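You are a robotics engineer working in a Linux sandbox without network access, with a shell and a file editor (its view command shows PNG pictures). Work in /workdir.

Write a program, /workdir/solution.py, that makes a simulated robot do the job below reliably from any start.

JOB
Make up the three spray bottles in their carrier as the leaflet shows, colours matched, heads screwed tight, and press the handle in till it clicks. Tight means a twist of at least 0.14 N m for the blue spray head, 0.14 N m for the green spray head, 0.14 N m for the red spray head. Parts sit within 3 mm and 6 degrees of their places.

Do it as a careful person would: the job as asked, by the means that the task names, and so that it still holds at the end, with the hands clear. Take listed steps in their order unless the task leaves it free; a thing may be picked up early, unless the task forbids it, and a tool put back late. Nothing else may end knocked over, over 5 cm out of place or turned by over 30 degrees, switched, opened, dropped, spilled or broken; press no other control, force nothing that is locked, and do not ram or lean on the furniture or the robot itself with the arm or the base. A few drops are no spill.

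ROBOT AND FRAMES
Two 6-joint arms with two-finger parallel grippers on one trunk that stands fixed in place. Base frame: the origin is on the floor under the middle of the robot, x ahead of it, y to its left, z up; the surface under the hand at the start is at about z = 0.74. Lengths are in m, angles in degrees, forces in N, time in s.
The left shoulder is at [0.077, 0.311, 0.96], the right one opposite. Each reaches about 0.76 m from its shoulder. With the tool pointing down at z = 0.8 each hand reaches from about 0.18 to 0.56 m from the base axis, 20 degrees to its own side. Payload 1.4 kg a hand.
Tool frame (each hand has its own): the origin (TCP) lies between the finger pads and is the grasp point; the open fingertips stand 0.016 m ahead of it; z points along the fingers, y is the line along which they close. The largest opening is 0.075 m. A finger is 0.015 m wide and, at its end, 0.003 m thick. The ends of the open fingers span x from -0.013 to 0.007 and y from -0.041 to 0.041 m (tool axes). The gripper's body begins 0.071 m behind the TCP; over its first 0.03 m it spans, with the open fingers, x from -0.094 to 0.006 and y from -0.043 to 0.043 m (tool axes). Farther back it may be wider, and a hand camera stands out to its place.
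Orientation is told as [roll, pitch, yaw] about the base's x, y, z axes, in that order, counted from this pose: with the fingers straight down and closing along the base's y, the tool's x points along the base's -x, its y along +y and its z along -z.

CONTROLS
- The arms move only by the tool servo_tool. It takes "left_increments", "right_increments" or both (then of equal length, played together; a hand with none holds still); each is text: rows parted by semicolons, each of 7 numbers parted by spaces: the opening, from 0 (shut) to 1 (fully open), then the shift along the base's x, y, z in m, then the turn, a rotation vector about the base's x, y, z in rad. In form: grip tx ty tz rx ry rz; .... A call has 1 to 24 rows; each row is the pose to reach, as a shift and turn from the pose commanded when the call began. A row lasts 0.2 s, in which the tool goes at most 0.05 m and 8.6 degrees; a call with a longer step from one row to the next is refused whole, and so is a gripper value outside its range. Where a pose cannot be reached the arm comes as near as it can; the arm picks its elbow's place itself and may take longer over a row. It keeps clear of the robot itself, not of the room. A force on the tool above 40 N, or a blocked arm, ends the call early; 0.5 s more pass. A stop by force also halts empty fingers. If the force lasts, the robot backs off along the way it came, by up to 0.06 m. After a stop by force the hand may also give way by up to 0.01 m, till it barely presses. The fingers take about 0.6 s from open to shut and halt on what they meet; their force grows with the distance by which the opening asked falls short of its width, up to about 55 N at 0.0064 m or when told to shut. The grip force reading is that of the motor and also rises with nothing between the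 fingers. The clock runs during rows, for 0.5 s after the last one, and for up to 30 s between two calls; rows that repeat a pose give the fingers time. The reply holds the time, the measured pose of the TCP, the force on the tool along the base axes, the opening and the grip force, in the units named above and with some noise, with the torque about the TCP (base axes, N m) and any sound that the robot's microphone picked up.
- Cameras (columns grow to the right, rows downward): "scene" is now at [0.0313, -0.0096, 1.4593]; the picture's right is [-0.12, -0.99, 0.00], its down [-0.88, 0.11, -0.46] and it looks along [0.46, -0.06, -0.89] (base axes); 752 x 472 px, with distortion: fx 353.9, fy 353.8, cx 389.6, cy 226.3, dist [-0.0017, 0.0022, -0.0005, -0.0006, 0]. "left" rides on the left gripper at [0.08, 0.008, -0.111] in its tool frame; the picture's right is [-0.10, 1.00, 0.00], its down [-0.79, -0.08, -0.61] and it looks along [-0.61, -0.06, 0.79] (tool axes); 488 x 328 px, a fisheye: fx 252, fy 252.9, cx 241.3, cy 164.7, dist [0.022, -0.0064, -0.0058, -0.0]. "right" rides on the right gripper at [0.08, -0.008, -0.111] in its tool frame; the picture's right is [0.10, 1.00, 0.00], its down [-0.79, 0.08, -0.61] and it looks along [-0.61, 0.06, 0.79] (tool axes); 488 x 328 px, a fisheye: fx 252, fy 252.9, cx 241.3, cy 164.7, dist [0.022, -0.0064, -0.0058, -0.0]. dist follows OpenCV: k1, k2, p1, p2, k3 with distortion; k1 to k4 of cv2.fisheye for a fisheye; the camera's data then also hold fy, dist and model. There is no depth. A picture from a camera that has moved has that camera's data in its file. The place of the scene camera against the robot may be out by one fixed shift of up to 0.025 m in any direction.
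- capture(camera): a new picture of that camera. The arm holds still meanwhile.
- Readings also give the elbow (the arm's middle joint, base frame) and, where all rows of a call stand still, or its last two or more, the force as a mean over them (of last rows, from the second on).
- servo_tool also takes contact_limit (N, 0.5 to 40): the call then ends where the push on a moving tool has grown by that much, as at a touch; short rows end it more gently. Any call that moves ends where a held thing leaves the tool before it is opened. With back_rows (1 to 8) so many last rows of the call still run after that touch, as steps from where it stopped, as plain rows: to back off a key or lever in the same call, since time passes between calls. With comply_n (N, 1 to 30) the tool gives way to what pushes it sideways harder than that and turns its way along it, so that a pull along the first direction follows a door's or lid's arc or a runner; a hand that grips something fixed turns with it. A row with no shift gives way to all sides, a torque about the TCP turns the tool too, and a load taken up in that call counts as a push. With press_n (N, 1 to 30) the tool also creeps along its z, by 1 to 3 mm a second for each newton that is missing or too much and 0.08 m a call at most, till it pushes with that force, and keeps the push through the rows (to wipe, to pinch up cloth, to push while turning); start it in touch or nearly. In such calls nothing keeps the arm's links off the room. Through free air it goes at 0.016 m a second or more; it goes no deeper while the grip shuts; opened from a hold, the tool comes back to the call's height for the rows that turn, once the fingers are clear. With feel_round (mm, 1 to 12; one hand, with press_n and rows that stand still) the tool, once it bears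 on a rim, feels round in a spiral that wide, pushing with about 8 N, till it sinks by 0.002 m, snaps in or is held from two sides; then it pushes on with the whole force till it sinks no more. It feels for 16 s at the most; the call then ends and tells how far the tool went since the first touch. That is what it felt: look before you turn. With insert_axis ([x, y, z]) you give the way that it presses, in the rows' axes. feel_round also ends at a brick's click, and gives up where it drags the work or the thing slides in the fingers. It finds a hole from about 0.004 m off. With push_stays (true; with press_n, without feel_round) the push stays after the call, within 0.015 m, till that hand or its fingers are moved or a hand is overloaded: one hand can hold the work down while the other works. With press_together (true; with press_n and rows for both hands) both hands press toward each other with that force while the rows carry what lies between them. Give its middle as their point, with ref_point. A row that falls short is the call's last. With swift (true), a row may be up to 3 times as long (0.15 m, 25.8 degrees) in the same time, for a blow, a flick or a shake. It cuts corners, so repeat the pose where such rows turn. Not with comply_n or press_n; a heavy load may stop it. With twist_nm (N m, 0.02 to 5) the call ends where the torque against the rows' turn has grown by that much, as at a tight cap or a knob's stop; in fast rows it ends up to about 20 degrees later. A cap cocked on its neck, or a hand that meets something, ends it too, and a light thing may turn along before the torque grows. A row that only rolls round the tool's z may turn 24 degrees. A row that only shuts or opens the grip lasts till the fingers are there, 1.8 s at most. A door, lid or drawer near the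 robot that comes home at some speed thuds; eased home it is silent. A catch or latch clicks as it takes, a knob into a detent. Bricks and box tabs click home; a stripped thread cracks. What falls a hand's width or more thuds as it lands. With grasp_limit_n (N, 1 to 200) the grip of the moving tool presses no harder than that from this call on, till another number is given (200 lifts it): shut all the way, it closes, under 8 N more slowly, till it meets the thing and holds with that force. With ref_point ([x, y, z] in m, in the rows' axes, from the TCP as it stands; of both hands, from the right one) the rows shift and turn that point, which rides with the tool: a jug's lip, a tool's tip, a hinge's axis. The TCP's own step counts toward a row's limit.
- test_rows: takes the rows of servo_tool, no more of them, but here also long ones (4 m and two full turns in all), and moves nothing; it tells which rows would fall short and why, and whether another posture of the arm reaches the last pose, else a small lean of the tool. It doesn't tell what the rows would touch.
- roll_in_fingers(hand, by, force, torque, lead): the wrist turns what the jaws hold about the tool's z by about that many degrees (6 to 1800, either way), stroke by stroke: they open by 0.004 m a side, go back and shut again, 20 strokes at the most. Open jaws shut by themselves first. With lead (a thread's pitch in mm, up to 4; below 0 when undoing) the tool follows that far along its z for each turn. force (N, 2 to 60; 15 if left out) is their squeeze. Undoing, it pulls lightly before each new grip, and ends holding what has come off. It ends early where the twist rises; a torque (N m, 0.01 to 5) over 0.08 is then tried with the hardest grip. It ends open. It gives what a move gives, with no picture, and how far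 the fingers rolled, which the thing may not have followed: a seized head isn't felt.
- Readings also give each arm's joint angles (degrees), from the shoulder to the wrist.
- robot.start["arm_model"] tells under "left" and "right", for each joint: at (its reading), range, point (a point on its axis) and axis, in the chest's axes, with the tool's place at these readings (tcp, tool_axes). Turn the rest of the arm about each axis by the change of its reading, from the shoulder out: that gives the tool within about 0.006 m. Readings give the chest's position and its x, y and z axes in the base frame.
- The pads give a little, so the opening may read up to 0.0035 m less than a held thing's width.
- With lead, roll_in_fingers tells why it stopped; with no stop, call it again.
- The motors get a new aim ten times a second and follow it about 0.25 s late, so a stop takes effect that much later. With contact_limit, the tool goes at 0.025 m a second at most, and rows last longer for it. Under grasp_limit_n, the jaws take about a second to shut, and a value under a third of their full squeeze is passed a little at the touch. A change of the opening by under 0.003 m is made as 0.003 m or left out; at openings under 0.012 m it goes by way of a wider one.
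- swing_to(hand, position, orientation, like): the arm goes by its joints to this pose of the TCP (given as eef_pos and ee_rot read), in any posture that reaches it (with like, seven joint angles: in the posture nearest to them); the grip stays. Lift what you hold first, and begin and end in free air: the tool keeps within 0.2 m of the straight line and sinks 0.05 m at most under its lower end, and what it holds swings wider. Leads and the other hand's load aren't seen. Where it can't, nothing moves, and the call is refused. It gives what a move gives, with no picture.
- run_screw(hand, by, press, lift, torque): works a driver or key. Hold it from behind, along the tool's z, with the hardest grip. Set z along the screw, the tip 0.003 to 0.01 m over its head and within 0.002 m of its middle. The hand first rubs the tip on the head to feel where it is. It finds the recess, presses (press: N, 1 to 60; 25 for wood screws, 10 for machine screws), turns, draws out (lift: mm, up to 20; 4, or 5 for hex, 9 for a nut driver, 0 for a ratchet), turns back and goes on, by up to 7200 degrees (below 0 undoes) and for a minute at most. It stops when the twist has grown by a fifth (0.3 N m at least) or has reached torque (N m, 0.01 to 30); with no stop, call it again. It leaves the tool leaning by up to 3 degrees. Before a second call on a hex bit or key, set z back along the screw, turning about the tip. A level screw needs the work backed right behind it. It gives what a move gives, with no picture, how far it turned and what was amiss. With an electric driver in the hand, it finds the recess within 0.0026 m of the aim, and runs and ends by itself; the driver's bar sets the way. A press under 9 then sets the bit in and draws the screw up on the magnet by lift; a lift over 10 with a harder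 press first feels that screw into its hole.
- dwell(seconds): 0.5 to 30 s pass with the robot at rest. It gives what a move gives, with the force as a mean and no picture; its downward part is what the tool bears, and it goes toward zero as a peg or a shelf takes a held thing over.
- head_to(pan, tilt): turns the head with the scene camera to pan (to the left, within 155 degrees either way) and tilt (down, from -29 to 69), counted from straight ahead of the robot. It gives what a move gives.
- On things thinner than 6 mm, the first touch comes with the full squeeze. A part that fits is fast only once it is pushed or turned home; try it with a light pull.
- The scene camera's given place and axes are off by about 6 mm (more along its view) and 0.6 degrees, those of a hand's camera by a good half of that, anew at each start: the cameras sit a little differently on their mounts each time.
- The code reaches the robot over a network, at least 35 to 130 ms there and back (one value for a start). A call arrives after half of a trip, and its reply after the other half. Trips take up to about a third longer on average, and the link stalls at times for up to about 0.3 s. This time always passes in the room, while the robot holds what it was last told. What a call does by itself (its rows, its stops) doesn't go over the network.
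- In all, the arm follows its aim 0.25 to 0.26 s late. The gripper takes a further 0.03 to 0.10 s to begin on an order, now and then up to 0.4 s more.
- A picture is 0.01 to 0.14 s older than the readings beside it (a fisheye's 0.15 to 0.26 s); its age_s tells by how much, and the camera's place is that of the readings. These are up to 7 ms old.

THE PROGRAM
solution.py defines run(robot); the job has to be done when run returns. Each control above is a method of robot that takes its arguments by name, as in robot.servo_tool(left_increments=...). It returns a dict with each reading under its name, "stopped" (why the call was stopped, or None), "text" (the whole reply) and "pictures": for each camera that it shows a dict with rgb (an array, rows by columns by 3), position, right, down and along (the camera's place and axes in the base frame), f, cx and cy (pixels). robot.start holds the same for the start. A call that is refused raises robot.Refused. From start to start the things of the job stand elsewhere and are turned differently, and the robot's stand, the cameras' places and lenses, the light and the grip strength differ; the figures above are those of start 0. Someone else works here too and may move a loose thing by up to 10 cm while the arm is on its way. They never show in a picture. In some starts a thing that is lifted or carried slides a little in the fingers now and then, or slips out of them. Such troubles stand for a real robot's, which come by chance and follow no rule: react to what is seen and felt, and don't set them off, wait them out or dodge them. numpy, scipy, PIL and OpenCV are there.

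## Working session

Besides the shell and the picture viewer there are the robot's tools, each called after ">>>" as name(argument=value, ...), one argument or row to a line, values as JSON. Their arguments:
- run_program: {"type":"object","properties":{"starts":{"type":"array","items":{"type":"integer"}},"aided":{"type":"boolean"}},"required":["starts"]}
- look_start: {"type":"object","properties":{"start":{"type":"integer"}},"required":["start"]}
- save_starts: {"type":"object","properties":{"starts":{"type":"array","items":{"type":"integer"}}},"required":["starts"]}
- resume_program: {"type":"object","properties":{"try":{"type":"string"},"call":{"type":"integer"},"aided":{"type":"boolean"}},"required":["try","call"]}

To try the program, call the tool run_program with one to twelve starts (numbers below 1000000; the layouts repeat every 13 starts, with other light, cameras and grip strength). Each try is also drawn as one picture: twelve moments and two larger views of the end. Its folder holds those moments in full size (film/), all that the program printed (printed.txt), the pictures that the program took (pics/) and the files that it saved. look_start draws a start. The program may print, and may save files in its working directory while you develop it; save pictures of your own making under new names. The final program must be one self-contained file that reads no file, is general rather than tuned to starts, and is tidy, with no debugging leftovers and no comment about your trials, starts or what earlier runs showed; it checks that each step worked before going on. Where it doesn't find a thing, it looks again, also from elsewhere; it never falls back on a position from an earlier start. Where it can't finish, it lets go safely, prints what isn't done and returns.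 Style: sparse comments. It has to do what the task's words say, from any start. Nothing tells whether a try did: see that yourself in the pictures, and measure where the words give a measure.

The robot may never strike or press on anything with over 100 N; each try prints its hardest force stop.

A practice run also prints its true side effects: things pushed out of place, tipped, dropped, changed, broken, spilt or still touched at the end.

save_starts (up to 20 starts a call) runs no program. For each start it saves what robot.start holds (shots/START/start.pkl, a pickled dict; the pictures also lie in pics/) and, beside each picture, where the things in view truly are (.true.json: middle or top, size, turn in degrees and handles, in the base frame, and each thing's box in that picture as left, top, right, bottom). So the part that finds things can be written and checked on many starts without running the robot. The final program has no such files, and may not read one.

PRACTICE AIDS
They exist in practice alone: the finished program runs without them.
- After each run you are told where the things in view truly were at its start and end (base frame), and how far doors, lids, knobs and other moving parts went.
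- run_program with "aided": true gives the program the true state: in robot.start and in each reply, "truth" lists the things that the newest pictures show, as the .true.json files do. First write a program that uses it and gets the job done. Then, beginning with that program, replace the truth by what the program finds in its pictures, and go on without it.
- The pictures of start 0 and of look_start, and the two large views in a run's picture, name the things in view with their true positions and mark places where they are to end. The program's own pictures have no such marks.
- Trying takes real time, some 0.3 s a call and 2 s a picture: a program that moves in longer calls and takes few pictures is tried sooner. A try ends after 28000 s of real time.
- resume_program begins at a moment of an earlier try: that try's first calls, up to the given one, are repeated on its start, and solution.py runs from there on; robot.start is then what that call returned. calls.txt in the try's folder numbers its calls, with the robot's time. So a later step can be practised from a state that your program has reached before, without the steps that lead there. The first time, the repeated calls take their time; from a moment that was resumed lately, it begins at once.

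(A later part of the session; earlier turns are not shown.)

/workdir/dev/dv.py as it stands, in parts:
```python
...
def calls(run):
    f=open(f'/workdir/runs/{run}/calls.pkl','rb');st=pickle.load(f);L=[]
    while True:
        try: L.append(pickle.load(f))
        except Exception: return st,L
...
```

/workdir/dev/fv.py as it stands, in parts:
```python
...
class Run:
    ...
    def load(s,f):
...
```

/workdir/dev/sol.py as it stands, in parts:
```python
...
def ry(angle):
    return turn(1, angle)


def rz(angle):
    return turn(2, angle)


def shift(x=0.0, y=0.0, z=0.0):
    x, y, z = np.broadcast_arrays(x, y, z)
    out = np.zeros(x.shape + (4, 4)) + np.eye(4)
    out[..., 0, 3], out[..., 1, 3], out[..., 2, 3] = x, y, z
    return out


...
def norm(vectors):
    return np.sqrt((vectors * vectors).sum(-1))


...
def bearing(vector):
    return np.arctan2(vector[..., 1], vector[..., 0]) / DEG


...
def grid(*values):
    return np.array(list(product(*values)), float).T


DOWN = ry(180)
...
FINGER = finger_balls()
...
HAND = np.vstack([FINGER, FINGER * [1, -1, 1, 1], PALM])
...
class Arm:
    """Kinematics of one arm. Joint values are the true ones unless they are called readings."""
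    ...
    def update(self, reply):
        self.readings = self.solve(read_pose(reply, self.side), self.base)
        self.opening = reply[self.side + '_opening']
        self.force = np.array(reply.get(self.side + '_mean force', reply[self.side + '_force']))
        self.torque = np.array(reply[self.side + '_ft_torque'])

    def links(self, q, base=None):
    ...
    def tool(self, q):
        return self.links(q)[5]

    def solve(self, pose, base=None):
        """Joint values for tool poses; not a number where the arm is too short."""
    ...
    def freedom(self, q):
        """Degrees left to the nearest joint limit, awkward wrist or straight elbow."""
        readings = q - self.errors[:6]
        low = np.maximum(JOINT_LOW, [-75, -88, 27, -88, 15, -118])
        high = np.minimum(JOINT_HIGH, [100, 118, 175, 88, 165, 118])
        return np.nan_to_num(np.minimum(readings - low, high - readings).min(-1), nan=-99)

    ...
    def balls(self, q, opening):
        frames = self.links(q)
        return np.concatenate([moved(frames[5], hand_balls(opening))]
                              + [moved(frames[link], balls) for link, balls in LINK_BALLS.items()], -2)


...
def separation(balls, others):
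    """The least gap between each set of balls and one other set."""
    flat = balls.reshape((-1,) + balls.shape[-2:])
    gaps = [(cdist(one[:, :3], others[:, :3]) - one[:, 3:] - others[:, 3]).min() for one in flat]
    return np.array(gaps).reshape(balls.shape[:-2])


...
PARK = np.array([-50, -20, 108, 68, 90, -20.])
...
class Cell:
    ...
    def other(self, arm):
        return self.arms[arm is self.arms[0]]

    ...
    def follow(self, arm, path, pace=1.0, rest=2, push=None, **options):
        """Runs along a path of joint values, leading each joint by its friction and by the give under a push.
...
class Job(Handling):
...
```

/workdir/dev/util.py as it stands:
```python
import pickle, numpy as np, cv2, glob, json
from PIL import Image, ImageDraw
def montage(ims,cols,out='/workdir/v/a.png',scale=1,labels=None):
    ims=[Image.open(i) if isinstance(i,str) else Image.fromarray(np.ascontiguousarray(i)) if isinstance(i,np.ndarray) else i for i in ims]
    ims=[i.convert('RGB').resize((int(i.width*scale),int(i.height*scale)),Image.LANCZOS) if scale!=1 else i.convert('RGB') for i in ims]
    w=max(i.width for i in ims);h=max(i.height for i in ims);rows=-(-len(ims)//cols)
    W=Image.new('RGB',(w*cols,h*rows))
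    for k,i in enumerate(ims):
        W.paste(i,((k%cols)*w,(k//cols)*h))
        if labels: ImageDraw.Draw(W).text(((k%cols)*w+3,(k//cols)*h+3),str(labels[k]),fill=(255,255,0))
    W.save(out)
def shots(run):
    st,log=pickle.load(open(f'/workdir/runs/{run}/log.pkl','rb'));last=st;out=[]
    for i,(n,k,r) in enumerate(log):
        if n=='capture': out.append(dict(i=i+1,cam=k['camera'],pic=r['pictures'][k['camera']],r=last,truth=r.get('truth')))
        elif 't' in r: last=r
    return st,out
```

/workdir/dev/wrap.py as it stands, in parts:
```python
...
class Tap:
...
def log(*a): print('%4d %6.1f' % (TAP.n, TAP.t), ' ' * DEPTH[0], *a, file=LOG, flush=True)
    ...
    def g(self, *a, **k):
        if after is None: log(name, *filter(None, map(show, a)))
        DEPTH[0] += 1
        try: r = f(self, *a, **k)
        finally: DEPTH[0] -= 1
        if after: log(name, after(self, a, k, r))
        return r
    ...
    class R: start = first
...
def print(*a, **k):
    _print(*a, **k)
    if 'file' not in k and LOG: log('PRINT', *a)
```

```bash
cd /workdir; grep -n -B4 -A2 '!!' runs/026_start5/log.txt | cut -c1-250 | head -40; echo; awk '/===== 6/,0' runs/026_start2/log.txt | cut -c1-230 | head -60
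```

```text
163- 184  347.3  fit_in red ring red bottle
164- 184  347.3   refresh
165- 187  355.5   locate red ring
166- 189  361.2    look R [ -0. -10.  13.]
167: 190  363.3     !! servo_tool {'right hand out of reach, approached as far as the arm can': "row 7 (row 7: the arm would meet the robot's body; short by 0.002 m and 6.0 degrees)"}
168- 190  363.3   PRINT Trying again: the right arm stopped on its way: right hand out of reach, approached as far as the arm can.
169- 190  363.3   refresh
170- 193  369.9   locate red ring
171- 195  375.5    look R [ -0. -10.  14.]
172: 196  377.6     !! servo_tool {'right hand out of reach, approached as far as the arm can': "row 7 (row 7: the arm would meet the robot's body; short by 0.002 m and 6.0 degrees)"}
173- 196  377.6   PRINT Trying again: the right arm stopped on its way: right hand out of reach, approached as far as the arm can.
174- 196  377.6   refresh
175- 199  384.2   locate red ring
176- 201  389.9    look R [ -0. -11.  13.]
177: 202  391.9     !! servo_tool {'right hand out of reach, approached as far as the arm can': "row 7 (row 7: the arm would meet the robot's body; short by 0.003 m and 8.0 degrees)"}
178- 202  391.9   PRINT Trying again: the right arm stopped on its way: right hand out of reach, approached as far as the arm can.
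179- 202  391.9   refresh
180- 205  398.6   locate red ring
181- 207  404.2    look R [ -0. -10.  14.]
182: 208  406.3     !! servo_tool {'right hand out of reach, approached as far as the arm can': "row 7 (row 7: the arm would meet the robot's body; short by 0.001 m and 4.0 degrees)"}
183- 208  406.3   PRINT Trying again: the right arm stopped on its way: right hand out of reach, approached as far as the arm can.
184- 208  406.3   refresh
185- 211  412.9   locate red ring
186- 213  418.5    look R [ -1. -10.  13.]
187: 214  420.6     !! servo_tool {'right hand out of reach, approached as far as the arm can': "row 7 (row 7: the arm would meet the robot's body; short by 0.002 m and 9.0 degrees)"}
188- 214  420.6   PRINT Trying again: the right arm stopped on its way: right hand out of reach, approached as far as the arm can.
189- 214  420.6   refresh
190- 217  427.0   locate red ring
191- 219  432.7    look R [ -1. -10.  14.]
192: 220  434.7     !! servo_tool {'right hand out of reach, approached as far as the arm can': "row 7 (row 7: the arm would meet the robot's body; short by 0.002 m and 9.0 degrees)"}
193- 220  434.7   PRINT Trying again: the right arm stopped on its way: right hand out of reach, approached as far as the arm can.
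194- 220  434.7  PRINT FAILED 4 red ring the right arm stopped on its way: right hand out of reach, approached as far as the arm can

 257  481.6  ===== 6 dip tube 1
 257  481.6  fit_in dip tube 1 blue bottle
 257  481.6   refresh
 261  492.3   locate dip tube 1
 263  496.6    look L [ 1. -6. 16.]
 265  501.9    look L [-17.  -3.  -2.]
 265  501.9    fit locate dip tube 1 0.85/135 [-1.1  2.5  0.3  0.5  0.8 -0.9]
 265  501.9    fit locate dip tube 2 0.61/89 [ 1.2  1.6  1.2 -0.7  0.1  0.2]
 265  501.9    fit locate dip tube 3 0.89/76 [-2.7  1.5  3.3 -0.8  0.3  1.2]
 265  501.9   pick (1.46,L,396) w12 t30
 265  501.9   pick L dip tube 1 396 ()
 267  505.7     fit confirm dip tube 1 0.82/203 [ 1.7  0.4  0.7  0.2 -0.6  0.1]
 268  507.0     slide L miss [ 1.4 -0.4  1.2  0.  -0.4  0.4] F [ 0.6 -0.4 -0. ] 
 269  510.0     slide L miss [-0.3 -0.2  0.7  0.1 -0.1  0.2] F [-1.5  0.3 -0. ] CL
 270  512.6    close_in (L,dip tube 1) w12 t30 open 11.1
 271  515.3    slide L miss [-0.2  0.4 -0.7 -0.4  0.  -0.4] F [ 0.2 -0.3 -0.9]  part [-0.2 -0.6 -0.7]
 272  515.3    fit measure_hold dip tube 1 0.81/77 [ 0.  -0.1 -1.3  0.2  1.  -0.2]
 272  515.3   insert L blue bottle
 274  519.8    slide L miss [ 0.5  0.8 -1.   0.   0.1 -0.2] F [ 1.6 -2.   1.1]  part [ 0.3  0.8 -1. ]
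 276  524.8    look R [ -4. -21.   3.]
 278  528.5    look R [-21.  -7.  -3.]
 279  528.5    fit measure_hold dip tube 1 0.83/256 [ 0.7 -1.2  0.1 -1.  -1.  -0.5] | blue bottle 0.37/146 [ 1.8 -0.7 -1.3 -0.2  0.3  0. ]
 280  529.8    slide L miss [ 0.7  0.6  1.9  0.  -0.5  0.6] F [-0.9  1.  -0.4]  part [2.1 0.7 1.9]
 281  531.0    slide L miss [-0.1 -1.   0.2 -0.1  0.2 -0.1] F [-0.2  0.2 -0.5]  part [-0.6 -1.3  0.2]
 282  532.1    slide L miss [ 1.5 -0.3 -1.  -0.2 -0.1 -0.1] F [ 1.8 -1.8  1.1]  part [ 1.7 -0.8 -1. ]
 283  533.3    slide L miss [-0.4 -0.3  0.4 -0.1 -0.  -0. ] F [ 1.  -0.3  0.7]  part [-0.3 -0.6  0.4]
 284  534.5    slide L miss [-0.9  1.3 -0.7  0.2  0.1 -0.2] F [ 2.1 -1.4  0.9]  part [-1.1  1.9 -0.7]
 285  536.2    slide L miss [-0.3  0.2  0.8  0.1  0.   0.2] F [ 1.9 -0.9  0.9] CL part [-0.4  0.5  0.8]
 286  541.9    slide L miss [-1.1 -0.8  0.5 -0.2 -0.  -0.1] F [0.1 0.  0.9] CL part [-1.1 -1.2  0.6]
 286  541.9   let_go L
 288  545.0    slide L miss [ 0.6  1.1 -1.5 -0.  -0.1  0. ] F [ 0.6 -0.4 -0.4] 
 290  545.0    fit check_seated dip tube 1 0.59/73 [-2.   0.   1.5  0.2 -0.1 -0. ] | blue bottle 0.33/146 [-1.8  0.7  2.4  0.5 -0.6  0. ]
 290  545.0    fit check_seated dip tube 1 0.59/71 [ 0.1  0.1 -1.7  0.5  0.3  0. ] | blue bottle 0.39/144 [-0.2 -0.4  1.3 -0.4 -2.   0. ]
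 290  545.0   check_seated True [-0.7 -1.2  0.3  0.1  0.4 -0. ]
 290  545.0  ===== 7 dip tube 2
 290  545.0  fit_in dip tube 2 red bottle
 290  545.0   refresh
 293  553.1   locate dip tube 2
 295  558.4    look L [-0.  6. 16.]
 298  565.5    look L [ -9. -14.   2.]
 298  565.5    fit locate dip tube 2 0.88/126 [ 0.9 -1.5  1.4 -1.4 -0.   2. ]
 298  565.5    fit locate dip tube 3 0.84/92 [ 4.  -0.9  1.4  0.4 -0.5  0.7]
 298  565.5   pick (1.43,L,431) w12 t30
 298  565.5   pick L dip tube 2 431 ()
 300  569.4     fit confirm dip tube 2 0.86/195 [ 0.4 -0.  -0.8  0.4 -0.4 -0.1]
 301  572.6     slide L miss [-0.7  1.9 -0.7  0.   0.5  0.3] F [-1.3  0.1 -0.4] CL
 302  573.8     slide L miss [-0.6 -1.1 -0.3  0.   0.  -0. ] F [0.  0.1 0.2] 
 303  574.9     slide L miss [ 0.9  0.6  0.7 -0.  -0.1 -0.3] F [-0.3 -0.4 -0.2] 
 304  576.1     slide L miss [ 0.9 -0.7  0.3 -0.2 -0.2 -0.1] F [ 1.3 -0.2  0.1] 
 305  577.2     slide L miss [-0.5 -0.1 -0.2 -0.  -0.1  0. ] F [ 1.6  0.1 -0.1] 
 306  580.0    close_in (L,dip tube 2) w12 t30 open 11.4
 307  582.7    slide L miss [-0.5 -0.5 -0.3  0.   0.1 -0. ] F [ 0.1 -0.2 -1. ]  part [-0.7 -0.5 -0.3]
 308  582.7    fit measure_hold dip tube 2 0.83/76 [ 1.3  1.1 -0.4  1.  -0.7 -0.2]
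 308  582.7   insert L red bottle
 311  591.9    look R [ -4. -22.   3.]
 313  594.9    look R [-17. -14.   3.]
 314  594.9    fit measure_hold dip tube 2 0.75/237 [-0.7 -0.5  0.1 -0.3  0.5 -0.2] | red bottle 0.56/185 [ 1.1 -0.1 -2.  -0.8  0.4 -0. ]
 315  596.3    slide L miss [-0.6  0.   0.1 -0.1 -0.2 -0.3] F [ 0.9 -1.5  0.9]  part [-0.2 -0.2  0.1]
 316  598.2    slide L miss [-0.  -1.   0.9  0.3  0.2  0.1] F [ 1.1 -1.3  1. ] CL part [-0.5 -0.2  0.8]
 317  603.9    slide L miss [-0.9 -0.9  0.6 -0.3  0.1  0.1] F [ 0.3 -0.4  0.4] CL part [-1.1 -1.6  0.6]
```

View /workdir/runs/026_start2/film.png

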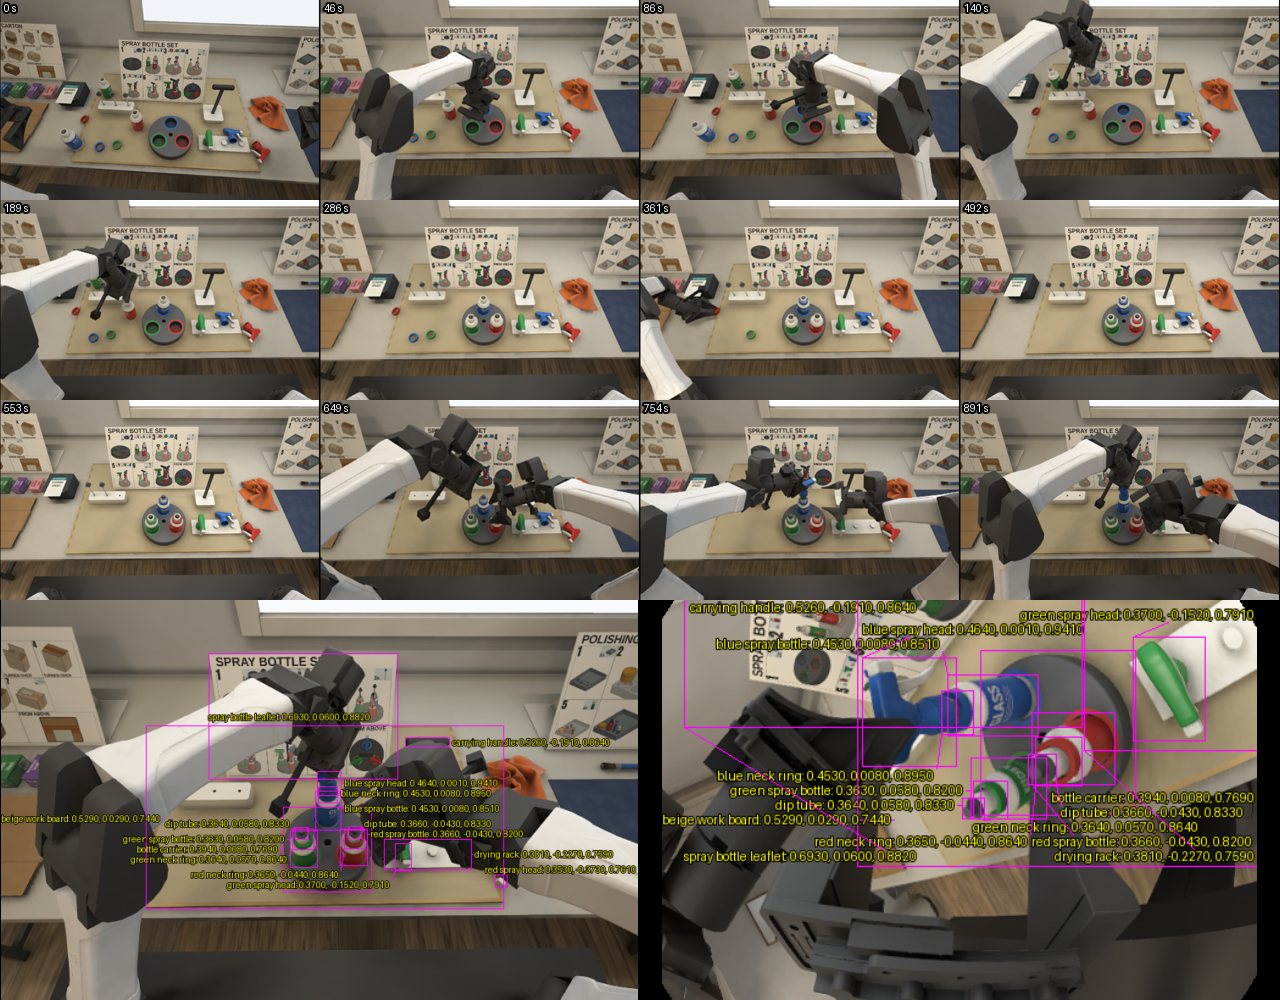

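```bash
cd /workdir; awk '/===== 9/,0' runs/026_start2/log.txt | cut -c1-200 | head -110; grep -c . runs/026_start2/log.txt; grep '!!' runs/026_start2/log.txt | cut -c1-250
```

```text
 353  668.8  ===== 9 blue head
 353  668.8  fit_in blue head blue bottle
 353  668.8   refresh
 356  677.0   locate blue head
 358  680.9    look R [-10.   1.  14.]
 360  684.7    look R [ 4.  7. 15.]
 360  684.7    fit locate blue head 0.85/284 [-4.  -1.9  2.7 -1.9  1.8 -0.6]
 360  684.7    fit locate blue head 0.85/284 [ 0.9  0.1 -0.5  0.3 -0.1  0.2]
 360  684.7    fit locate blue head 0.43/290 [1.8 0.5 0.3 2.  4.3 0.2]
 360  684.7    fit locate blue head 0.21/242 [-2.1 -1.2  4.9 -4.   0.3 -0.3]
 360  684.7    fit locate red head 0.84/219 [10.2  0.1 -2.5 -1.3  1.2 -1.1]
 360  684.7    fit locate green head 0.69/65 [ 7.8 -1.1 -0.7  0.7  0.8 -1. ]
 360  684.7    fit locate handle 0.51/127 [-6.9 -1.9  0.  -0.5  0.3  1.3]
 360  684.7   pick (6.38,R,123) w33 t135
 360  684.7   pick R blue head 123 ()
 362  690.3     fit confirm blue head 0.85/372 [-0.7  0.2  0.3  0.2  0.2 -0. ]
 363  693.4     slide R miss [ 0.3  0.1  0.7  0.3 -0.2  0.2] F [-0.1 -0.1  0.3] CL
 364  695.4    close_in (R,blue head) w33 t135 open 33.6
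 365  697.7    slide R miss [-1.9 -0.5 -1.7 -0.1  0.6  0.3] F [ 0.7 -0.2 -1. ]  part [-2.  -0.5 -1.6]
 366  697.7    fit measure_hold blue head 0.72/61 [-1.8 -0.2  0.6 -0.8  1.  -0.3]
 366  697.7   hand_over R 17
 369  707.4    look L [-7. 15.  4.]
 370  707.4    fit measure_hold blue head 0.54/195 [ 1.3  2.1  0.   0.8 -0.2 -0. ]
 370  707.4    fit measure_hold blue head 0.53/191 [ -0.9   4.4  -6.6 -11.6   9.8   7.6]
 370  707.4    fit measure_hold blue head 0.42/172 [ 5.   1.2  4.4  7.1 -9.4 -7.4]
 370  707.4    fit measure_hold blue head 0.24/201 [-0.9  3.4 -4.9 -4.8  4.6  4.6]
 370  707.4    fit measure_hold blue head 0.13/203 [ 6.2 -0.1  5.9  2.7 -1.7 -7.8]
 372  710.2     fit confirm blue head 0.61/267 [-0.2  4.5  0.6 -0.7 -0.1 -0.7]
 373  711.4     slide L miss [ 0.5  0.  -0.8  0.  -0.  -0.1] F [-0.6  0.1 -0.7] 
 374  714.5     slide L miss [ 1.2  0.7  0.6  0.1 -0.   0.1] F [-0.8  0.7 -0.3] CL
 375  715.6     slide L miss [-0.6 -0.1  0.1  0.  -0.  -0. ] F [ 1.1 -0.1  0.1] 
 376  717.5    close_in (L,blue head) w24 t70 open 24.6
 376  717.5    let_go R 0.0476 0.05
 378  720.9     slide R miss [-0.8  0.3 -1.   0.1 -0.2  0.1] F [ 0.6  0.4 -0.1] 
 380  724.4    fit measure_hold blue head 0.76/82 [-2.5  2.2  1.6  0.2 -0.4  1.8]
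 380  724.4   insert L blue bottle
 383  734.8    look R [-16. -11.  10.]
 386  741.3    look R [  1. -22.  -0.]
 387  741.3    fit measure_hold blue head 0.75/321 [ 3.2 -6.1 -0.6 -1.4  0.3  0.8] | blue bottle 0.60/249 [-1.1 -2.1  0.3  0.1 -0.2  0. ]
 388  742.6    slide L miss [-1.6  0.1 -1.9  0.4 -0.1 -0.3] F [ 1.6 -0.4 -0.2]  part [-1.6  0.5 -2. ]
 389  743.8    slide L miss [ 1.  -0.6  1.4 -0.1  0.  -0.2] F [-1.6  0.4  0.1]  part [ 0.9 -0.8  1.4]
 390  744.9    slide L miss [-0.2  0.  -0.7 -0.1 -0.   0. ] F [ 1.7 -1.1  0.1]  part [-0.1 -0.  -0.7]
 392  749.4    look R [-16. -15.  -0.]
 394  753.9    look R [  1. -22.  -1.]
 395  753.9    fit measure_hold blue head 0.72/322 [ 0.4 -0.8 -0.3 -0.4 -0.1  0.2] | blue bottle 0.60/229 [ 0.4 -0.2  0.3  0.2  0.   0. ]
 396  755.8    slide L miss [-1.1  0.9  0.9 -0.  -0.1  0.1] F [-0.3 -0.   0.5]  part [-0.9  0.8  0.9]
 397  757.0    slide L miss [ 1.5 -0.1  0.2  0.  -0.1  0.1] F [-1.3  0.8 -0.1]  part [ 1.5 -0.   0.2]
 398  758.1    slide L miss [-1.1 -0.6 -0.9 -0.1  0.5  0.2] F [ 1.3 -0.5  0.1]  part [-1.5 -0.7 -1. ]
 399  759.3    slide L miss [ 0.2 -0.3  0.6  0.  -0.3 -0.3] F [-1.2  0.5  0.3]  part [ 0.5 -0.3  0.7]
 400  760.4    slide L miss [ 0.5 -0.2  0.7 -0.   0.   0. ] F [-0.5  0.2 -0.1]  part [ 0.5 -0.2  0.7]
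 401  762.2    slide L miss [-0.7  0.7 -1.5  0.  -0.2  0.3] F [-0.2 -0.   0.6] CL part [-0.4  0.8 -1.4]
 402  763.4    slide L miss [-0.8 -0.   1.4 -0.   0.2 -0.1] F [-1.2  1.   2. ] CL part [-1.1 -0.1  1.3]
 402  763.4   let_go L
 404  766.4    slide L miss [ 1.1 -0.7 -0.6 -0.2 -0.2 -0.1] F [ 1.5 -0.5 -0.3] 
 406  766.4    fit check_seated blue head 0.80/217 [-0.8  5.2  2.   0.4  1.  -0.6] | blue bottle 0.35/99 [-0.5  3.4 -1.   0.1  0.3 -0. ]
 406  766.4    fit check_seated blue head 0.80/217 [ 0.1  5.5  1.7  0.5  0.8 -0.5] | blue bottle 0.35/100 [-0.6  3.4 -1.1  0.1  0.3 -0. ]
 406  766.4   check_seated False [-5.6  1.8  2.2 -0.7  1.   0. ]
 406  766.4   PRINT Trying again: the blue head does not sit right.
 406  766.4   refresh
 409  775.6   locate blue head
 411  780.3    look L [-8. 14.  4.]
 413  785.3    look L [-7. -6. 20.]
 413  785.3    fit locate blue head 0.78/219 [ 0.5 -2.6  0.3  1.4  0.   0.1]
 413  785.3   pick (0.411,L,13) w24 t30
 413  785.3   pick L blue head 13 ()
 415  791.7     fit confirm blue head 0.85/343 [-0.5  3.   1.9 -0.5 -0.  -0.5]
 416  793.0     slide L miss [-1.5 -0.3 -0.7  0.1  0.2  0.2] F [ 1.7 -1.4  0.6] 
 417  796.0     slide L miss [ 0.6 -0.8  1.6 -0.2  0.   0.1] F [-0.3  0.1  0.6] CL
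 418  797.2     slide L miss [ 0.8 -0.   0.3  0.1 -0.2 -0.3] F [ 1.1 -0.7  0.3] 
 419  799.0    close_in (L,blue head) w24 t30 open 24.6
 420  801.3    slide L miss [-0.2  0.9 -1.5 -0.   0.1  0.1] F [-1.3  0.7 -1.3]  part [-0.2  0.9 -1.5]
 421  801.3    fit measure_hold blue head 0.76/108 [-0.5  0.8  0.6 -0.6 -0.1 -0.2]
 421  801.3   insert L blue bottle
 423  806.2    slide L miss [-2.7  2.5 -1.7  0.6  0.5 -0. ] F [-0.3  0.5 -1.5]  part [-3.2  3.2 -1.8]
 424  807.4    slide L miss [-2.9  1.5 -1.2  0.5  0.6  0.1] F [-0.9  1.5 -1.2]  part [-3.5  2.  -1.2]
 425  808.5    slide L miss [-1.8  2.1 -0.1  0.6  0.6 -0.1] F [-2.   1.7 -1.9]  part [-2.3  2.7 -0.1]
 426  809.7    slide L miss [-2.5  1.2 -1.1  0.4  0.6  0. ] F [ 1.8 -1.4  0.2]  part [-3.   1.6 -1.1]
 427  810.8    slide L miss [-2.   2.   0.6  0.   0.1  0. ] F [-1.3  1.5 -0.8]  part [-2.1  2.   0.5]
 430  817.2    look R [  1. -22.  -1.]
 432  820.5    look R [ -8. -20.  19.]
 433  820.5    fit measure_hold blue head 0.70/377 [ 0.9 -0.7 -1.   0.5  1.7 -0.1] | blue bottle 0.25/215 [-2.5  1.9  1.  -2.  -0.   0. ]
 433  820.5   PRINT Trying again: the blue bottle is not seen where it should be.
 433  820.5   insert L blue bottle
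 438  834.7    look R [  1. -22.  -1.]
 440  838.0    look R [ -8. -21.  19.]
 441  838.0    fit measure_hold blue head 0.71/370 [ 1.4 -0.8 -1.4  0.7  2.   0.1] | blue bottle 0.30/229 [-2.   2.5  2.5 -4.2 -0.1  0. ]
 441  838.0   PRINT Trying again: the blue bottle is not seen where it should be.
 441  838.0   insert L blue bottle
 446  852.3    look R [  1. -22.  -0.]
 448  855.6    look R [ -8. -21.  19.]
 449  855.6    fit measure_hold blue head 0.71/369 [ 0.8 -0.5 -1.1  0.6  2.1 -0. ] | blue bottle 0.25/212 [-2.8  2.4  0.2 -1.7 -0.6  0. ]
 449  855.6   PRINT Trying again: the blue bottle is not seen where it should be.
 449  855.6   insert L blue bottle
 454  869.9    look R [  1. -22.  -1.]
 456  873.2    look R [ -8. -20.  19.]
 457  873.2    fit measure_hold blue head 0.70/368 [ 0.8 -0.5 -1.3  0.8  2.2 -0.1] | blue bottle 0.26/214 [-2.8  2.5  1.3 -3.3 -0.   0. ]
 457  873.2   PRINT Trying again: the blue bottle is not seen where it should be.
 457  873.2   insert L blue bottle
 462  887.3    look R [  1. -22.  -1.]
 464  890.6    look R [ -8. -20.  19.]
 465  890.6    fit measure_hold blue head 0.71/372 [ 0.9 -0.6 -1.5  0.8  2.3 -0.2] | blue bottle 0.32/221 [-2.7  2.7  2.  -3.6  0.2  0. ]
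 465  890.6   PRINT Trying again: the blue bottle is not seen where it should be.
 465  890.6  PRINT FAILED 9 blue head the blue bottle is not seen where it should be
 465  890.6  PRINT 465 calls, t 891, real 996, cpu 35
434
 203  382.5     !! servo_tool {'right hand out of reach, approached as far as the arm can': 'row 3 (row 3: the arm would meet the other arm; short by 0.02 m and 7.0 degrees)'}
 208  394.6     !! servo_tool {'right hand out of reach, approached as far as the arm can': 'row 3 (row 3: the arm would meet the other arm; short by 0.019 m and 7.0 degrees)'}
 213  406.7     !! servo_tool {'right hand out of reach, approached as far as the arm can': 'row 3 (row 3: the arm would meet the other arm; short by 0.006 m and 2.0 degrees)'}
```

```bash
cd /workdir/dev; cat > q1.py <<'E'
from dv import *
for run,ns in (('026_start5',(190,196)),('026_start2',(203,208,213))):
    st,L=calls(run);A={s:Arm(s,st) for s in('left','right')}
    for n in ns:
        name,k,r=L[n-1]
        print(run,n)
        for s,a in A.items():
            a.update(r);F=a.links(a.readings,a.base);print(s,a.readings.round(0),'elbow',F[2][:3,3],'wrist',F[3][:3,3],F[4][:3,3],'tcp',F[5][:3,3],'cam',(F[5]@a.given_mount)[:3,3])
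        l,rr=A['left'],A['right'];print('sep',separation(l.balls(l.readings,.075),rr.balls(rr.readings,.075)))
E
python q1.py; python - <<'E'
import pickle
st=pickle.load(open('/workdir/shots/2/start.pkl','rb'));print(st.keys());print(st['arm_model'].keys() )
E
```

```text
026_start5 190
left [-49. -20. 108.  70.  91. -19.] elbow [0.014 0.246 1.208] wrist [0.172 0.43  1.277] [0.19  0.451 1.208] tcp [0.193 0.48  1.038] cam [0.097 0.417 1.114]
right [ 56.  25. 118.  33.  88. -71.] elbow [ 0.134 -0.189  1.198] wrist [ 0.241 -0.027  1.037] [ 0.243 -0.024  0.963] tcp [ 0.269 -0.048  0.794] cam [ 0.324 -0.113  0.902]
sep 0.2775536085740863
026_start5 196
left [-49. -20. 108.  70.  91. -19.] elbow [0.014 0.246 1.208] wrist [0.172 0.431 1.277] [0.19  0.452 1.208] tcp [0.193 0.48  1.038] cam [0.096 0.418 1.114]
right [ 57.  25. 118.  34.  88. -71.] elbow [ 0.132 -0.191  1.199] wrist [ 0.24  -0.027  1.04 ] [ 0.243 -0.024  0.966] tcp [ 0.27  -0.047  0.798] cam [ 0.324 -0.113  0.906]
sep 0.2763448763745585
026_start2 203
left [ 59.  38.  69.  69. 101. -98.] elbow [0.154 0.145 1.169] wrist [ 0.285 -0.071  1.154] [ 0.287 -0.075  1.08 ] tcp [ 0.359 -0.05   0.926] cam [ 0.413 -0.031  1.051]
right [  3. -10. 124.  50.  38. -62.] elbow [ 0.034 -0.302  1.22 ] wrist [ 0.282 -0.287  1.176] [ 0.302 -0.285  1.105] tcp [ 0.312 -0.177  0.971] cam [ 0.288 -0.313  0.972]
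sep 0.008718657205269173
026_start2 208
left [ 59.  38.  70.  69. 101. -98.] elbow [0.154 0.145 1.169] wrist [ 0.284 -0.07   1.153] [ 0.286 -0.074  1.08 ] tcp [ 0.358 -0.05   0.925] cam [ 0.412 -0.031  1.05 ]
right [  4. -10. 124.  50.  39. -61.] elbow [ 0.033 -0.302  1.22 ] wrist [ 0.281 -0.286  1.177] [ 0.301 -0.285  1.105] tcp [ 0.311 -0.18   0.97 ] cam [ 0.286 -0.315  0.974]
sep 0.010060964023037909
026_start2 213
left [ 59.  37.  69.  70. 101. -98.] elbow [0.154 0.145 1.169] wrist [ 0.284 -0.07   1.156] [ 0.286 -0.074  1.082] tcp [ 0.357 -0.049  0.927] cam [ 0.412 -0.03   1.051]
right [  5. -13. 122.  54.  42. -56.] elbow [ 0.022 -0.303  1.218] wrist [ 0.272 -0.282  1.192] [ 0.293 -0.28   1.121] tcp [ 0.299 -0.18   0.982] cam [ 0.268 -0.314  0.992]
sep 0.017148133995783826
dict_keys(['stopped', 'text', 't', 'left_eef_pos', 'left_ee_rot', 'left_force', 'left_ft_torque', 'left_opening', 'left_grip_force', 'left_joint angles', 'left_elbow', 'right_eef_pos', 'right_ee_rot', 'right_force', 'right_ft_torque', 'right_opening', 'right_grip_force', 'right_joint angles', 'right_elbow', 'chest position', 'chest axes', 'head pan, tilt', 'pictures', 'arm_model'])
dict_keys(['left', 'right'])
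```

```bash
cd /workdir/dev; cat > e3.py <<'E'
def run(robot):
    global TAP, LOG
    TAP = Tap(robot); LOG = open('log.txt', 'w'); job = Job(TAP); L, R = job.arms; rng = np.random.default_rng(1); out = []
    for arm in job.arms: job.follow(arm, np.array([arm.q, np.r_[arm.q[0], PARK[1:4], arm.q[4:]], PARK]), rest=2)
    def probe(arm, q):
        P = arm.links(q, arm.base)[5]; t = Rotation.from_matrix(P[:3, :3] @ arm.command[:3, :3].T).as_rotvec()
        r = robot.test_rows(**{arm.side + '_increments': ' '.join('%.5f' % v for v in np.r_[1, P[:3, 3] - arm.command[:3, 3], t])})
        out.append((arm.side, q, job.other(arm).readings, r['text'])); return r['text']
    def sample(arm, lo, hi):
        while True:
            p = rng.uniform(lo, hi); T = shift(*p) @ rz(bearing(p - arm.base) + rng.uniform(-80, 80)) @ ry(-rng.uniform(-25, 90)) @ DOWN @ rz(rng.uniform(-100, 100))
            q = arm.solve(T, arm.base)
            if arm.freedom(q) > 4: return q
    for i in range(350):
        t = probe(R, sample(R, (.15, -.35, .76), (.36, .2, 1.05)))
        if i < 12: log(t[:400])
    for tilt, yaw, roll in ((20, 0, -60), (70, 0, 20), (45, 30, 60)):
        p = np.array([.38, 0, .98]); q = L.solve(shift(*p) @ rz(bearing(p - L.base) + yaw) @ ry(-tilt) @ DOWN @ rz(roll), L.base)
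        job.follow(L, np.array([L.q, q])); B = L.balls(L.readings, .075)
        for i in range(200):
            while True:
                q = sample(R, (.25, -.25, .85), (.55, .1, 1.15)); s = separation(R.balls(q, .075), B)
                if -.005 < s < .07: break
            probe(R, q)
    pickle.dump(out, open('probe.pkl', 'wb'))
E
cat sol.py wrap.py e3.py > ../solution.py
```

```text
(no output)
```

>>> run_program(
  starts=[2],
  aided=true,
)

```text
start 2: the program ran to its end; ended at 56 s after 955 calls; force stops 0; side effects: none; picture: runs/027_start2/film.png
truly, at the start (base frame, m): bottle carrier middle [0.394, 0.008, 0.769], turned -88.0 degrees; blue spray bottle middle [0.336, 0.415, 0.815], turned 97.0 degrees; blue neck ring middle [0.333, 0.314, 0.754], turned -27.0 degrees; dip tube middle [0.527, 0.339, 0.823], turned -90.0 degrees; green spray bottle middle [0.613, 0.348, 0.815], turned 100.0 degrees; green neck ring middle [0.346, 0.241, 0.754], turned 35.0 degrees; dip tube middle [0.528, 0.279, 0.822], turned -90.0 degrees; red spray bottle middle [0.439, 0.161, 0.815], turned -44.0 degrees; red neck ring middle [0.466, 0.429, 0.752], turned -109.0 degrees; dip tube middle [0.528, 0.219, 0.822], turned -90.0 degrees; blue spray head middle [0.416, -0.274, 0.768], turned 86.0 degrees; green spray head middle [0.37, -0.152, 0.791], turned 0.0 degrees; red spray head middle [0.353, -0.373, 0.761], turned -45.0 degrees; carrying handle middle [0.526, -0.191, 0.864], turned -90.0 degrees; drying rack middle [0.381, -0.227, 0.759], turned -90.0 degrees; brown carton right bottom flap middle [0.334, 0.72, 0.744], turned to -0.0 degrees (shut 90.0, open 0.0)
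truly, at the end (base frame, m): bottle carrier middle [0.394, 0.008, 0.769], turned -88.0 degrees; blue spray bottle middle [0.336, 0.415, 0.815], turned 97.0 degrees; blue neck ring middle [0.333, 0.314, 0.754], turned -27.0 degrees; dip tube middle [0.527, 0.339, 0.823], turned -90.0 degrees; green spray bottle middle [0.613, 0.348, 0.815], turned 100.0 degrees; green neck ring middle [0.346, 0.241, 0.754], turned 35.0 degrees; dip tube middle [0.528, 0.279, 0.822], turned -90.0 degrees; red spray bottle middle [0.439, 0.161, 0.815], turned -44.0 degrees; red neck ring middle [0.466, 0.429, 0.752], turned -109.0 degrees; dip tube middle [0.528, 0.219, 0.822], turned -90.0 degrees; blue spray head middle [0.416, -0.274, 0.768], turned 86.0 degrees; green spray head middle [0.37, -0.152, 0.791], turned 0.0 degrees; red spray head middle [0.353, -0.373, 0.761], turned -45.0 degrees; carrying handle middle [0.526, -0.191, 0.864], turned -90.0 degrees; beige work board middle [0.529, 0.029, 0.744], turned -90.0 degrees; drying rack middle [0.381, -0.227, 0.759], turned -90.0 degrees
truly, parts that move: brown carton right bottom flap turns from 90 (shut) to 0 (open) degrees: -0 at the start, -0 to -0 on the way, -0 at the end; brown carton back bottom flap turns from 90 (shut) to 0 (open) degrees: 0 at the start, 0 to 0 on the way, 0 at the end
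```

```bash
cd /workdir/dev; head -8 ../runs/027_start2/log.txt | cut -c1-420; python - <<'E'
import pickle,re,collections
O=pickle.load(open('/workdir/runs/027_start2/probe.pkl','rb'))
for part in (O[:350],O[350:]):
    for k,v in collections.Counter(re.sub(r'[-\d.]+','#',o[3])[:230] for o in part).most_common(8): print(v,k)
    print()
E
```

```text
   2    5.7  right hand would fall short: row 1 (row 1: joint 6 at its end (1 is at the shoulder); short by 0.455 m and 112.0 degrees; another posture of the arm reaches the last pose)
   2    5.7  every row is in reach
   2    5.7  every row is in reach
   2    5.7  every row is in reach
   2    5.7  every row is in reach
   2    5.7  every row is in reach
   2    5.7  every row is in reach
   2    5.7  every row is in reach
222 every row is in reach
42 right hand would fall short: row # (row #: the arm would meet the robot's body; short by # m and # degrees; no clear posture reaches the last pose from here)
35 right hand would fall short: row # (row #: the arm would meet the robot's body; short by # m and # degrees; no clear posture reaches the last pose from here; it does with the tool turned by [#, #, #] degrees about the base axes)
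33 right hand would fall short: row # (row #: the arm would meet the robot's body; short by # m and # degrees; another posture of the arm reaches the last pose)
14 right hand would fall short: row # (row #: joint # at its end (# is at the shoulder); short by # m and # degrees; another posture of the arm reaches the last pose)
3 right hand would fall short: row # (row #: joint # at its end (# is at the shoulder); short by # m and # degrees; no clear posture reaches the last pose from here; it does with the tool turned by [#, #, #] degrees about the base a
1 right hand would fall short: row # (row #: joint # at its end (# is at the shoulder); short by # m and # degrees; no clear posture reaches the last pose from here)

536 every row is in reach
27 right hand would fall short: row # (row #: the arm would meet the other arm; short by # m and # degrees; no clear posture reaches the last pose from here; it does with the tool turned by [#, #, #] degrees about the base axes)
18 right hand would fall short: row # (row #: the arm would meet the robot's body; short by # m and # degrees; another posture of the arm reaches the last pose)
14 right hand would fall short: row # (row #: the arm would meet the other arm; short by # m and # degrees; another posture of the arm reaches the last pose)
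3 right hand would fall short: row # (row #: the arm would meet the robot's body; short by # m and # degrees; no clear posture reaches the last pose from here; it does with the tool turned by [#, #, #] degrees about the base axes)
1 right hand would fall short: row # (row #: joint # at its end (# is at the shoulder); short by # m and # degrees; another posture of the arm reaches the last pose)
1 right hand would fall short: row # (row #: the arm would meet the other arm; short by # m and # degrees; no clear posture reaches the last pose from here)
```

```bash
cd /workdir/dev; cat > q2.py <<'E'
from dv import *
import re
O=pickle.load(open('/workdir/runs/027_start2/probe.pkl','rb'));st=pickle.load(open('/workdir/shots/2/start.pkl','rb'));L,R=Arm('left',st),Arm('right',st)
ok=np.array([o[1] for o in O if 'every' in o[3]]);bad=np.array([o[1] for o in O if "body" in o[3] and 'no clear' in o[3]])
Bo,Bb=R.balls(ok,.075),R.balls(bad,.075);nh=len(HAND)
import matplotlib;matplotlib.use('Agg');import matplotlib.pyplot as plt
f,ax=plt.subplots(2,3,figsize=(15,10))
F=Bo.reshape(-1,4)
for a,(i,j) in zip(ax[0],((0,2),(0,1),(1,2))): 
    a.plot(Bb[...,i].ravel(),Bb[...,j].ravel(),'r.',ms=1);a.plot(F[:,i],F[:,j],'g.',ms=1);a.set_aspect('equal');a.grid()
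ax[1,0].plot(np.hypot(Bb[...,0],Bb[...,1]).ravel()-Bb[...,3].ravel(),Bb[...,2].ravel(),'r.',ms=1);ax[1,0].plot(np.hypot(F[:,0],F[:,1])-F[:,3],F[:,2],'g.',ms=1);ax[1,0].grid()
ax[1,1].plot(R.tool(bad)[:,0,3],R.tool(bad)[:,2,3],'r.');ax[1,1].plot(R.tool(ok)[:,0,3],R.tool(ok)[:,2,3],'g.');ax[1,1].grid()
for o in O[350:]:
    c='g' if 'every' in o[3] else 'r' if 'other arm' in o[3] and 'no clear' in o[3] else 'y' if 'other arm' in o[3] else None
    if c:
        a,b=R.balls(o[1],.075),L.balls(o[2],.075);nf=2*len(FINGER)
        ax[1,2].plot(separation(a[nf:],b[nf:]),min(separation(a[nh:],b),separation(a,b[nh:])),c+'.')
ax[1,2].grid();plt.tight_layout();plt.savefig('/workdir/v/a.png',dpi=80)
E
python q2.py
```

```text
Traceback (most recent call last):
  File "/workdir/dev/q2.py", line 6, in <module>
    import matplotlib;matplotlib.use('Agg');import matplotlib.pyplot as plt
    ^^^^^^^^^^^^^^^^^
ModuleNotFoundError: No module named 'matplotlib'
```

```bash
cd /workdir/dev; cat >> util.py <<'E'

def plot(series,size=420,title=''):
    """series: (x,y,rgb,radius)"""
    import numpy as np,cv2
    X=np.concatenate([np.ravel(s[0]) for s in series]);Y=np.concatenate([np.ravel(s[1]) for s in series]);im=np.full((size,size,3),255,np.uint8)
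    x0,x1,y0,y1=np.nanmin(X),np.nanmax(X),np.nanmin(Y),np.nanmax(Y);m=34
    fx=lambda x:(m+(np.ravel(x)-x0)/(x1-x0+1e-12)*(size-m-6)).astype(int);fy=lambda y:(size-m/2-(np.ravel(y)-y0)/(y1-y0+1e-12)*(size-m)).astype(int)
    for lo,hi,ax in((x0,x1,0),(y0,y1,1)):
        st=10**np.floor(np.log10((hi-lo)/4+1e-12));st*=5 if (hi-lo)/st>20 else 2 if (hi-lo)/st>10 else 1
        for v in np.arange(np.ceil(lo/st)*st,hi,st):
            if ax==0: u=int(fx(v)[0]);cv2.line(im,(u,0),(u,size-m//2),(220,220,220));cv2.putText(im,'%.3g'%round(v,6),(u-12,size-4),0,.33,(0,0,0))
            else: u=int(fy(v)[0]);cv2.line(im,(m,u),(size,u),(220,220,220));cv2.putText(im,'%.3g'%round(v,6),(0,u+3),0,.33,(0,0,0))
    for x,y,c,r in series:
        for u,v in zip(fx(x),fy(y)): cv2.circle(im,(int(u),int(v)),r,c,-1)
    cv2.putText(im,title,(m+4,12),0,.45,(0,0,160));return im
E
python - <<'E'
s=open('q2.py').read().split('import matplotlib')[0]
s+='''from util import plot
F=Bo.reshape(-1,4);r,g=(255,0,0),(0,160,0);ims=[]
for i,j in ((0,2),(0,1),(1,2)): ims.append(plot([(Bb[...,i],Bb[...,j],r,0),(F[:,i],F[:,j],g,0)],title='%d %d'%(i,j)))
ims.append(plot([(np.hypot(Bb[...,0],Bb[...,1])-Bb[...,3],Bb[...,2],r,0),(np.hypot(F[:,0],F[:,1])-F[:,3],F[:,2],g,0)],title='r z'))
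ims.append(plot([(R.tool(bad)[:,0,3],R.tool(bad)[:,2,3],r,2),(R.tool(ok)[:,0,3],R.tool(ok)[:,2,3],g,2)],title='tcp'))
S=[]
for o in O[350:]:
    c=g if 'every' in o[3] else r if 'other arm' in o[3] and 'no clear' in o[3] else (200,160,0) if 'other arm' in o[3] else None
    if c:
        a,b=R.balls(o[1],.075),L.balls(o[2],.075);nf=2*len(FINGER)
        S.append(([separation(a[nf:],b[nf:])],[min(separation(a[nh:],b),separation(a,b[nh:]))],c,2))
ims.append(plot(S,title='nonfinger / links'));montage(ims,3)
'''
open('q2.py','w').write(s)
E
python q2.py
```

```text
(no output)
```

View /workdir/v/a.png

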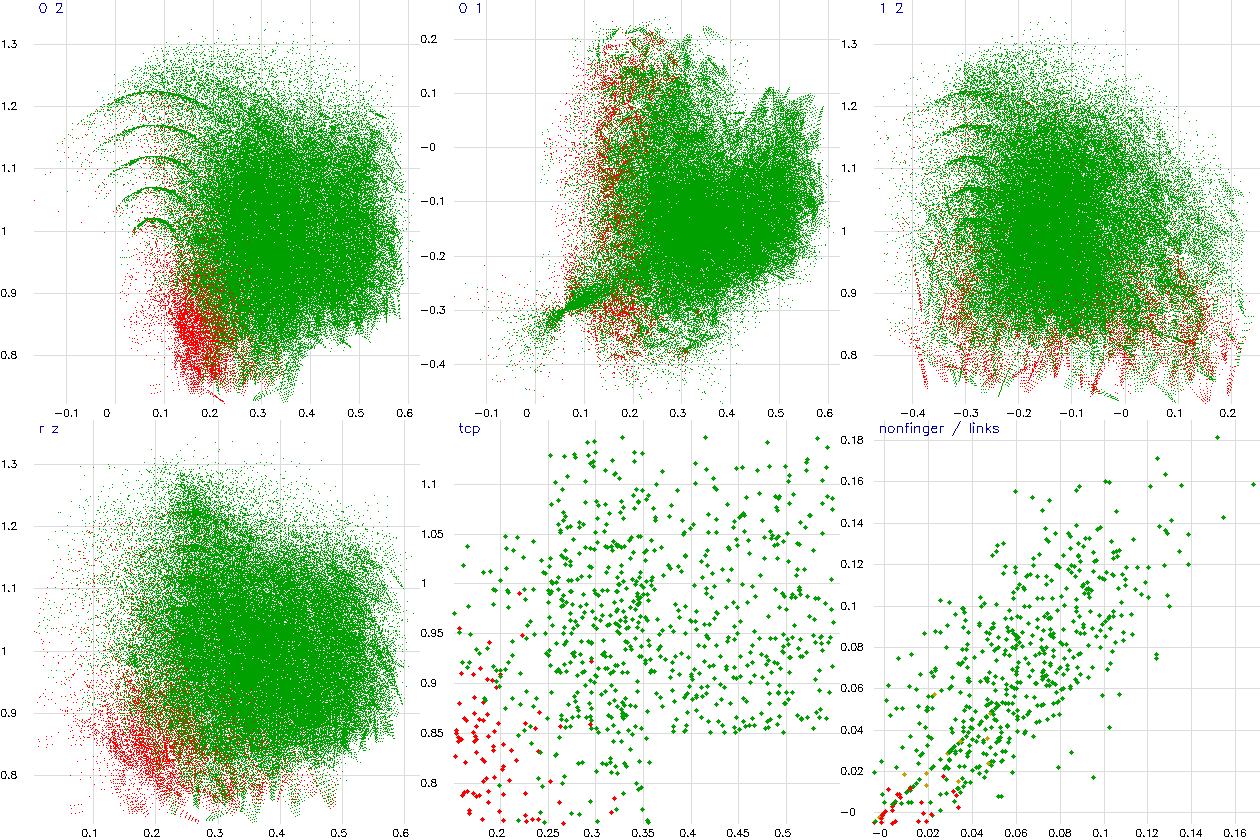

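```bash
cd /workdir/dev; python - <<'E'
exec(open('q2.py').read().split('from util import plot')[0])
nf=2*len(FINGER)
def gap(B,X,Z):
    d=np.stack([B[...,0]-X,B[...,2]-Z],-1);return (norm(np.maximum(d,0))+np.minimum(d.max(-1),0)-B[...,3])
res=[]
for X in np.arange(.12,.24,.01):
  for Z in np.arange(.82,.96,.01):
    for mf in (0,.01,.02,.03,.05):
      w=np.r_[np.full(nf,mf),np.zeros(Bo.shape[1]-nf)]
      go,gb=(gap(Bo,X,Z)+w).min(1),(gap(Bb,X,Z)+w).min(1);t=np.sort(gb)[-1]
      res.append(((go<t).sum(),round(X,2),round(Z,2),mf,round(t,3)))
print(sorted(res)[:12],len(Bo),len(Bb))
X,Z=sorted(res)[0][1:3];g=gap(Bb,X,Z)
for i in np.argsort(-g.min(1))[:8]: print(bad[i].round(0),g[i].min().round(3),g[i].argmin(),Bb[i,g[i].argmin()].round(3))
print(nf,len(HAND))
E
```

```text
[(np.int64(100), np.float64(0.12), np.float64(0.91), 0, np.float64(0.048)), (np.int64(101), np.float64(0.13), np.float64(0.92), 0, np.float64(0.038)), (np.int64(101), np.float64(0.14), np.float64(0.93), 0, np.float64(0.028)), (np.int64(102), np.float64(0.17), np.float64(0.96), 0.01, np.float64(-0.002)), (np.int64(104), np.float64(0.12), np.float64(0.9), 0.01, np.float64(0.058)), (np.int64(104), np.float64(0.13), np.float64(0.91), 0.01, np.float64(0.048)), (np.int64(105), np.float64(0.15), np.float64(0.94), 0, np.float64(0.018)), (np.int64(106), np.float64(0.14), np.float64(0.92), 0.01, np.float64(0.038)), (np.int64(107), np.float64(0.12), np.float64(0.9), 0, np.float64(0.058)), (np.int64(108), np.float64(0.12), np.float64(0.89), 0.01, np.float64(0.068)), (np.int64(108), np.float64(0.15), np.float64(0.93), 0.01, np.float64(0.028)), (np.int64(108), np.float64(0.16), np.float64(0.95), 0, np.float64(0.008))] 758 80
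[ 75. -44. 144.  45. 142.  22.] 0.048 132 [ 0.054 -0.321  1.003  0.045]
[ 31. -45. 145.  66. 126.  19.] 0.048 132 [ 0.041 -0.311  1.003  0.045]
[ 16. -22. 141.  66. 110.  16.] 0.042 34 [ 0.168 -0.262  0.921  0.008]
[ 44. -13. 170. -26.  85. -94.] 0.041 96 [ 0.179 -0.124  0.888  0.018]
[-14.   9. 168. -37.  85.  15.] 0.037 116 [ 0.167 -0.298  0.801  0.01 ]
[ 37.  13. 152. -12. 126.  16.] 0.035 117 [ 0.165 -0.2    0.813  0.01 ]
[ 13. -27. 131.  82.  93.  63.] 0.034 49 [ 0.122 -0.269  0.946  0.002]
[ 28. -49. 153.  46.  86.   1.] 0.034 34 [ 0.156 -0.186  0.931  0.008]
94 122
```

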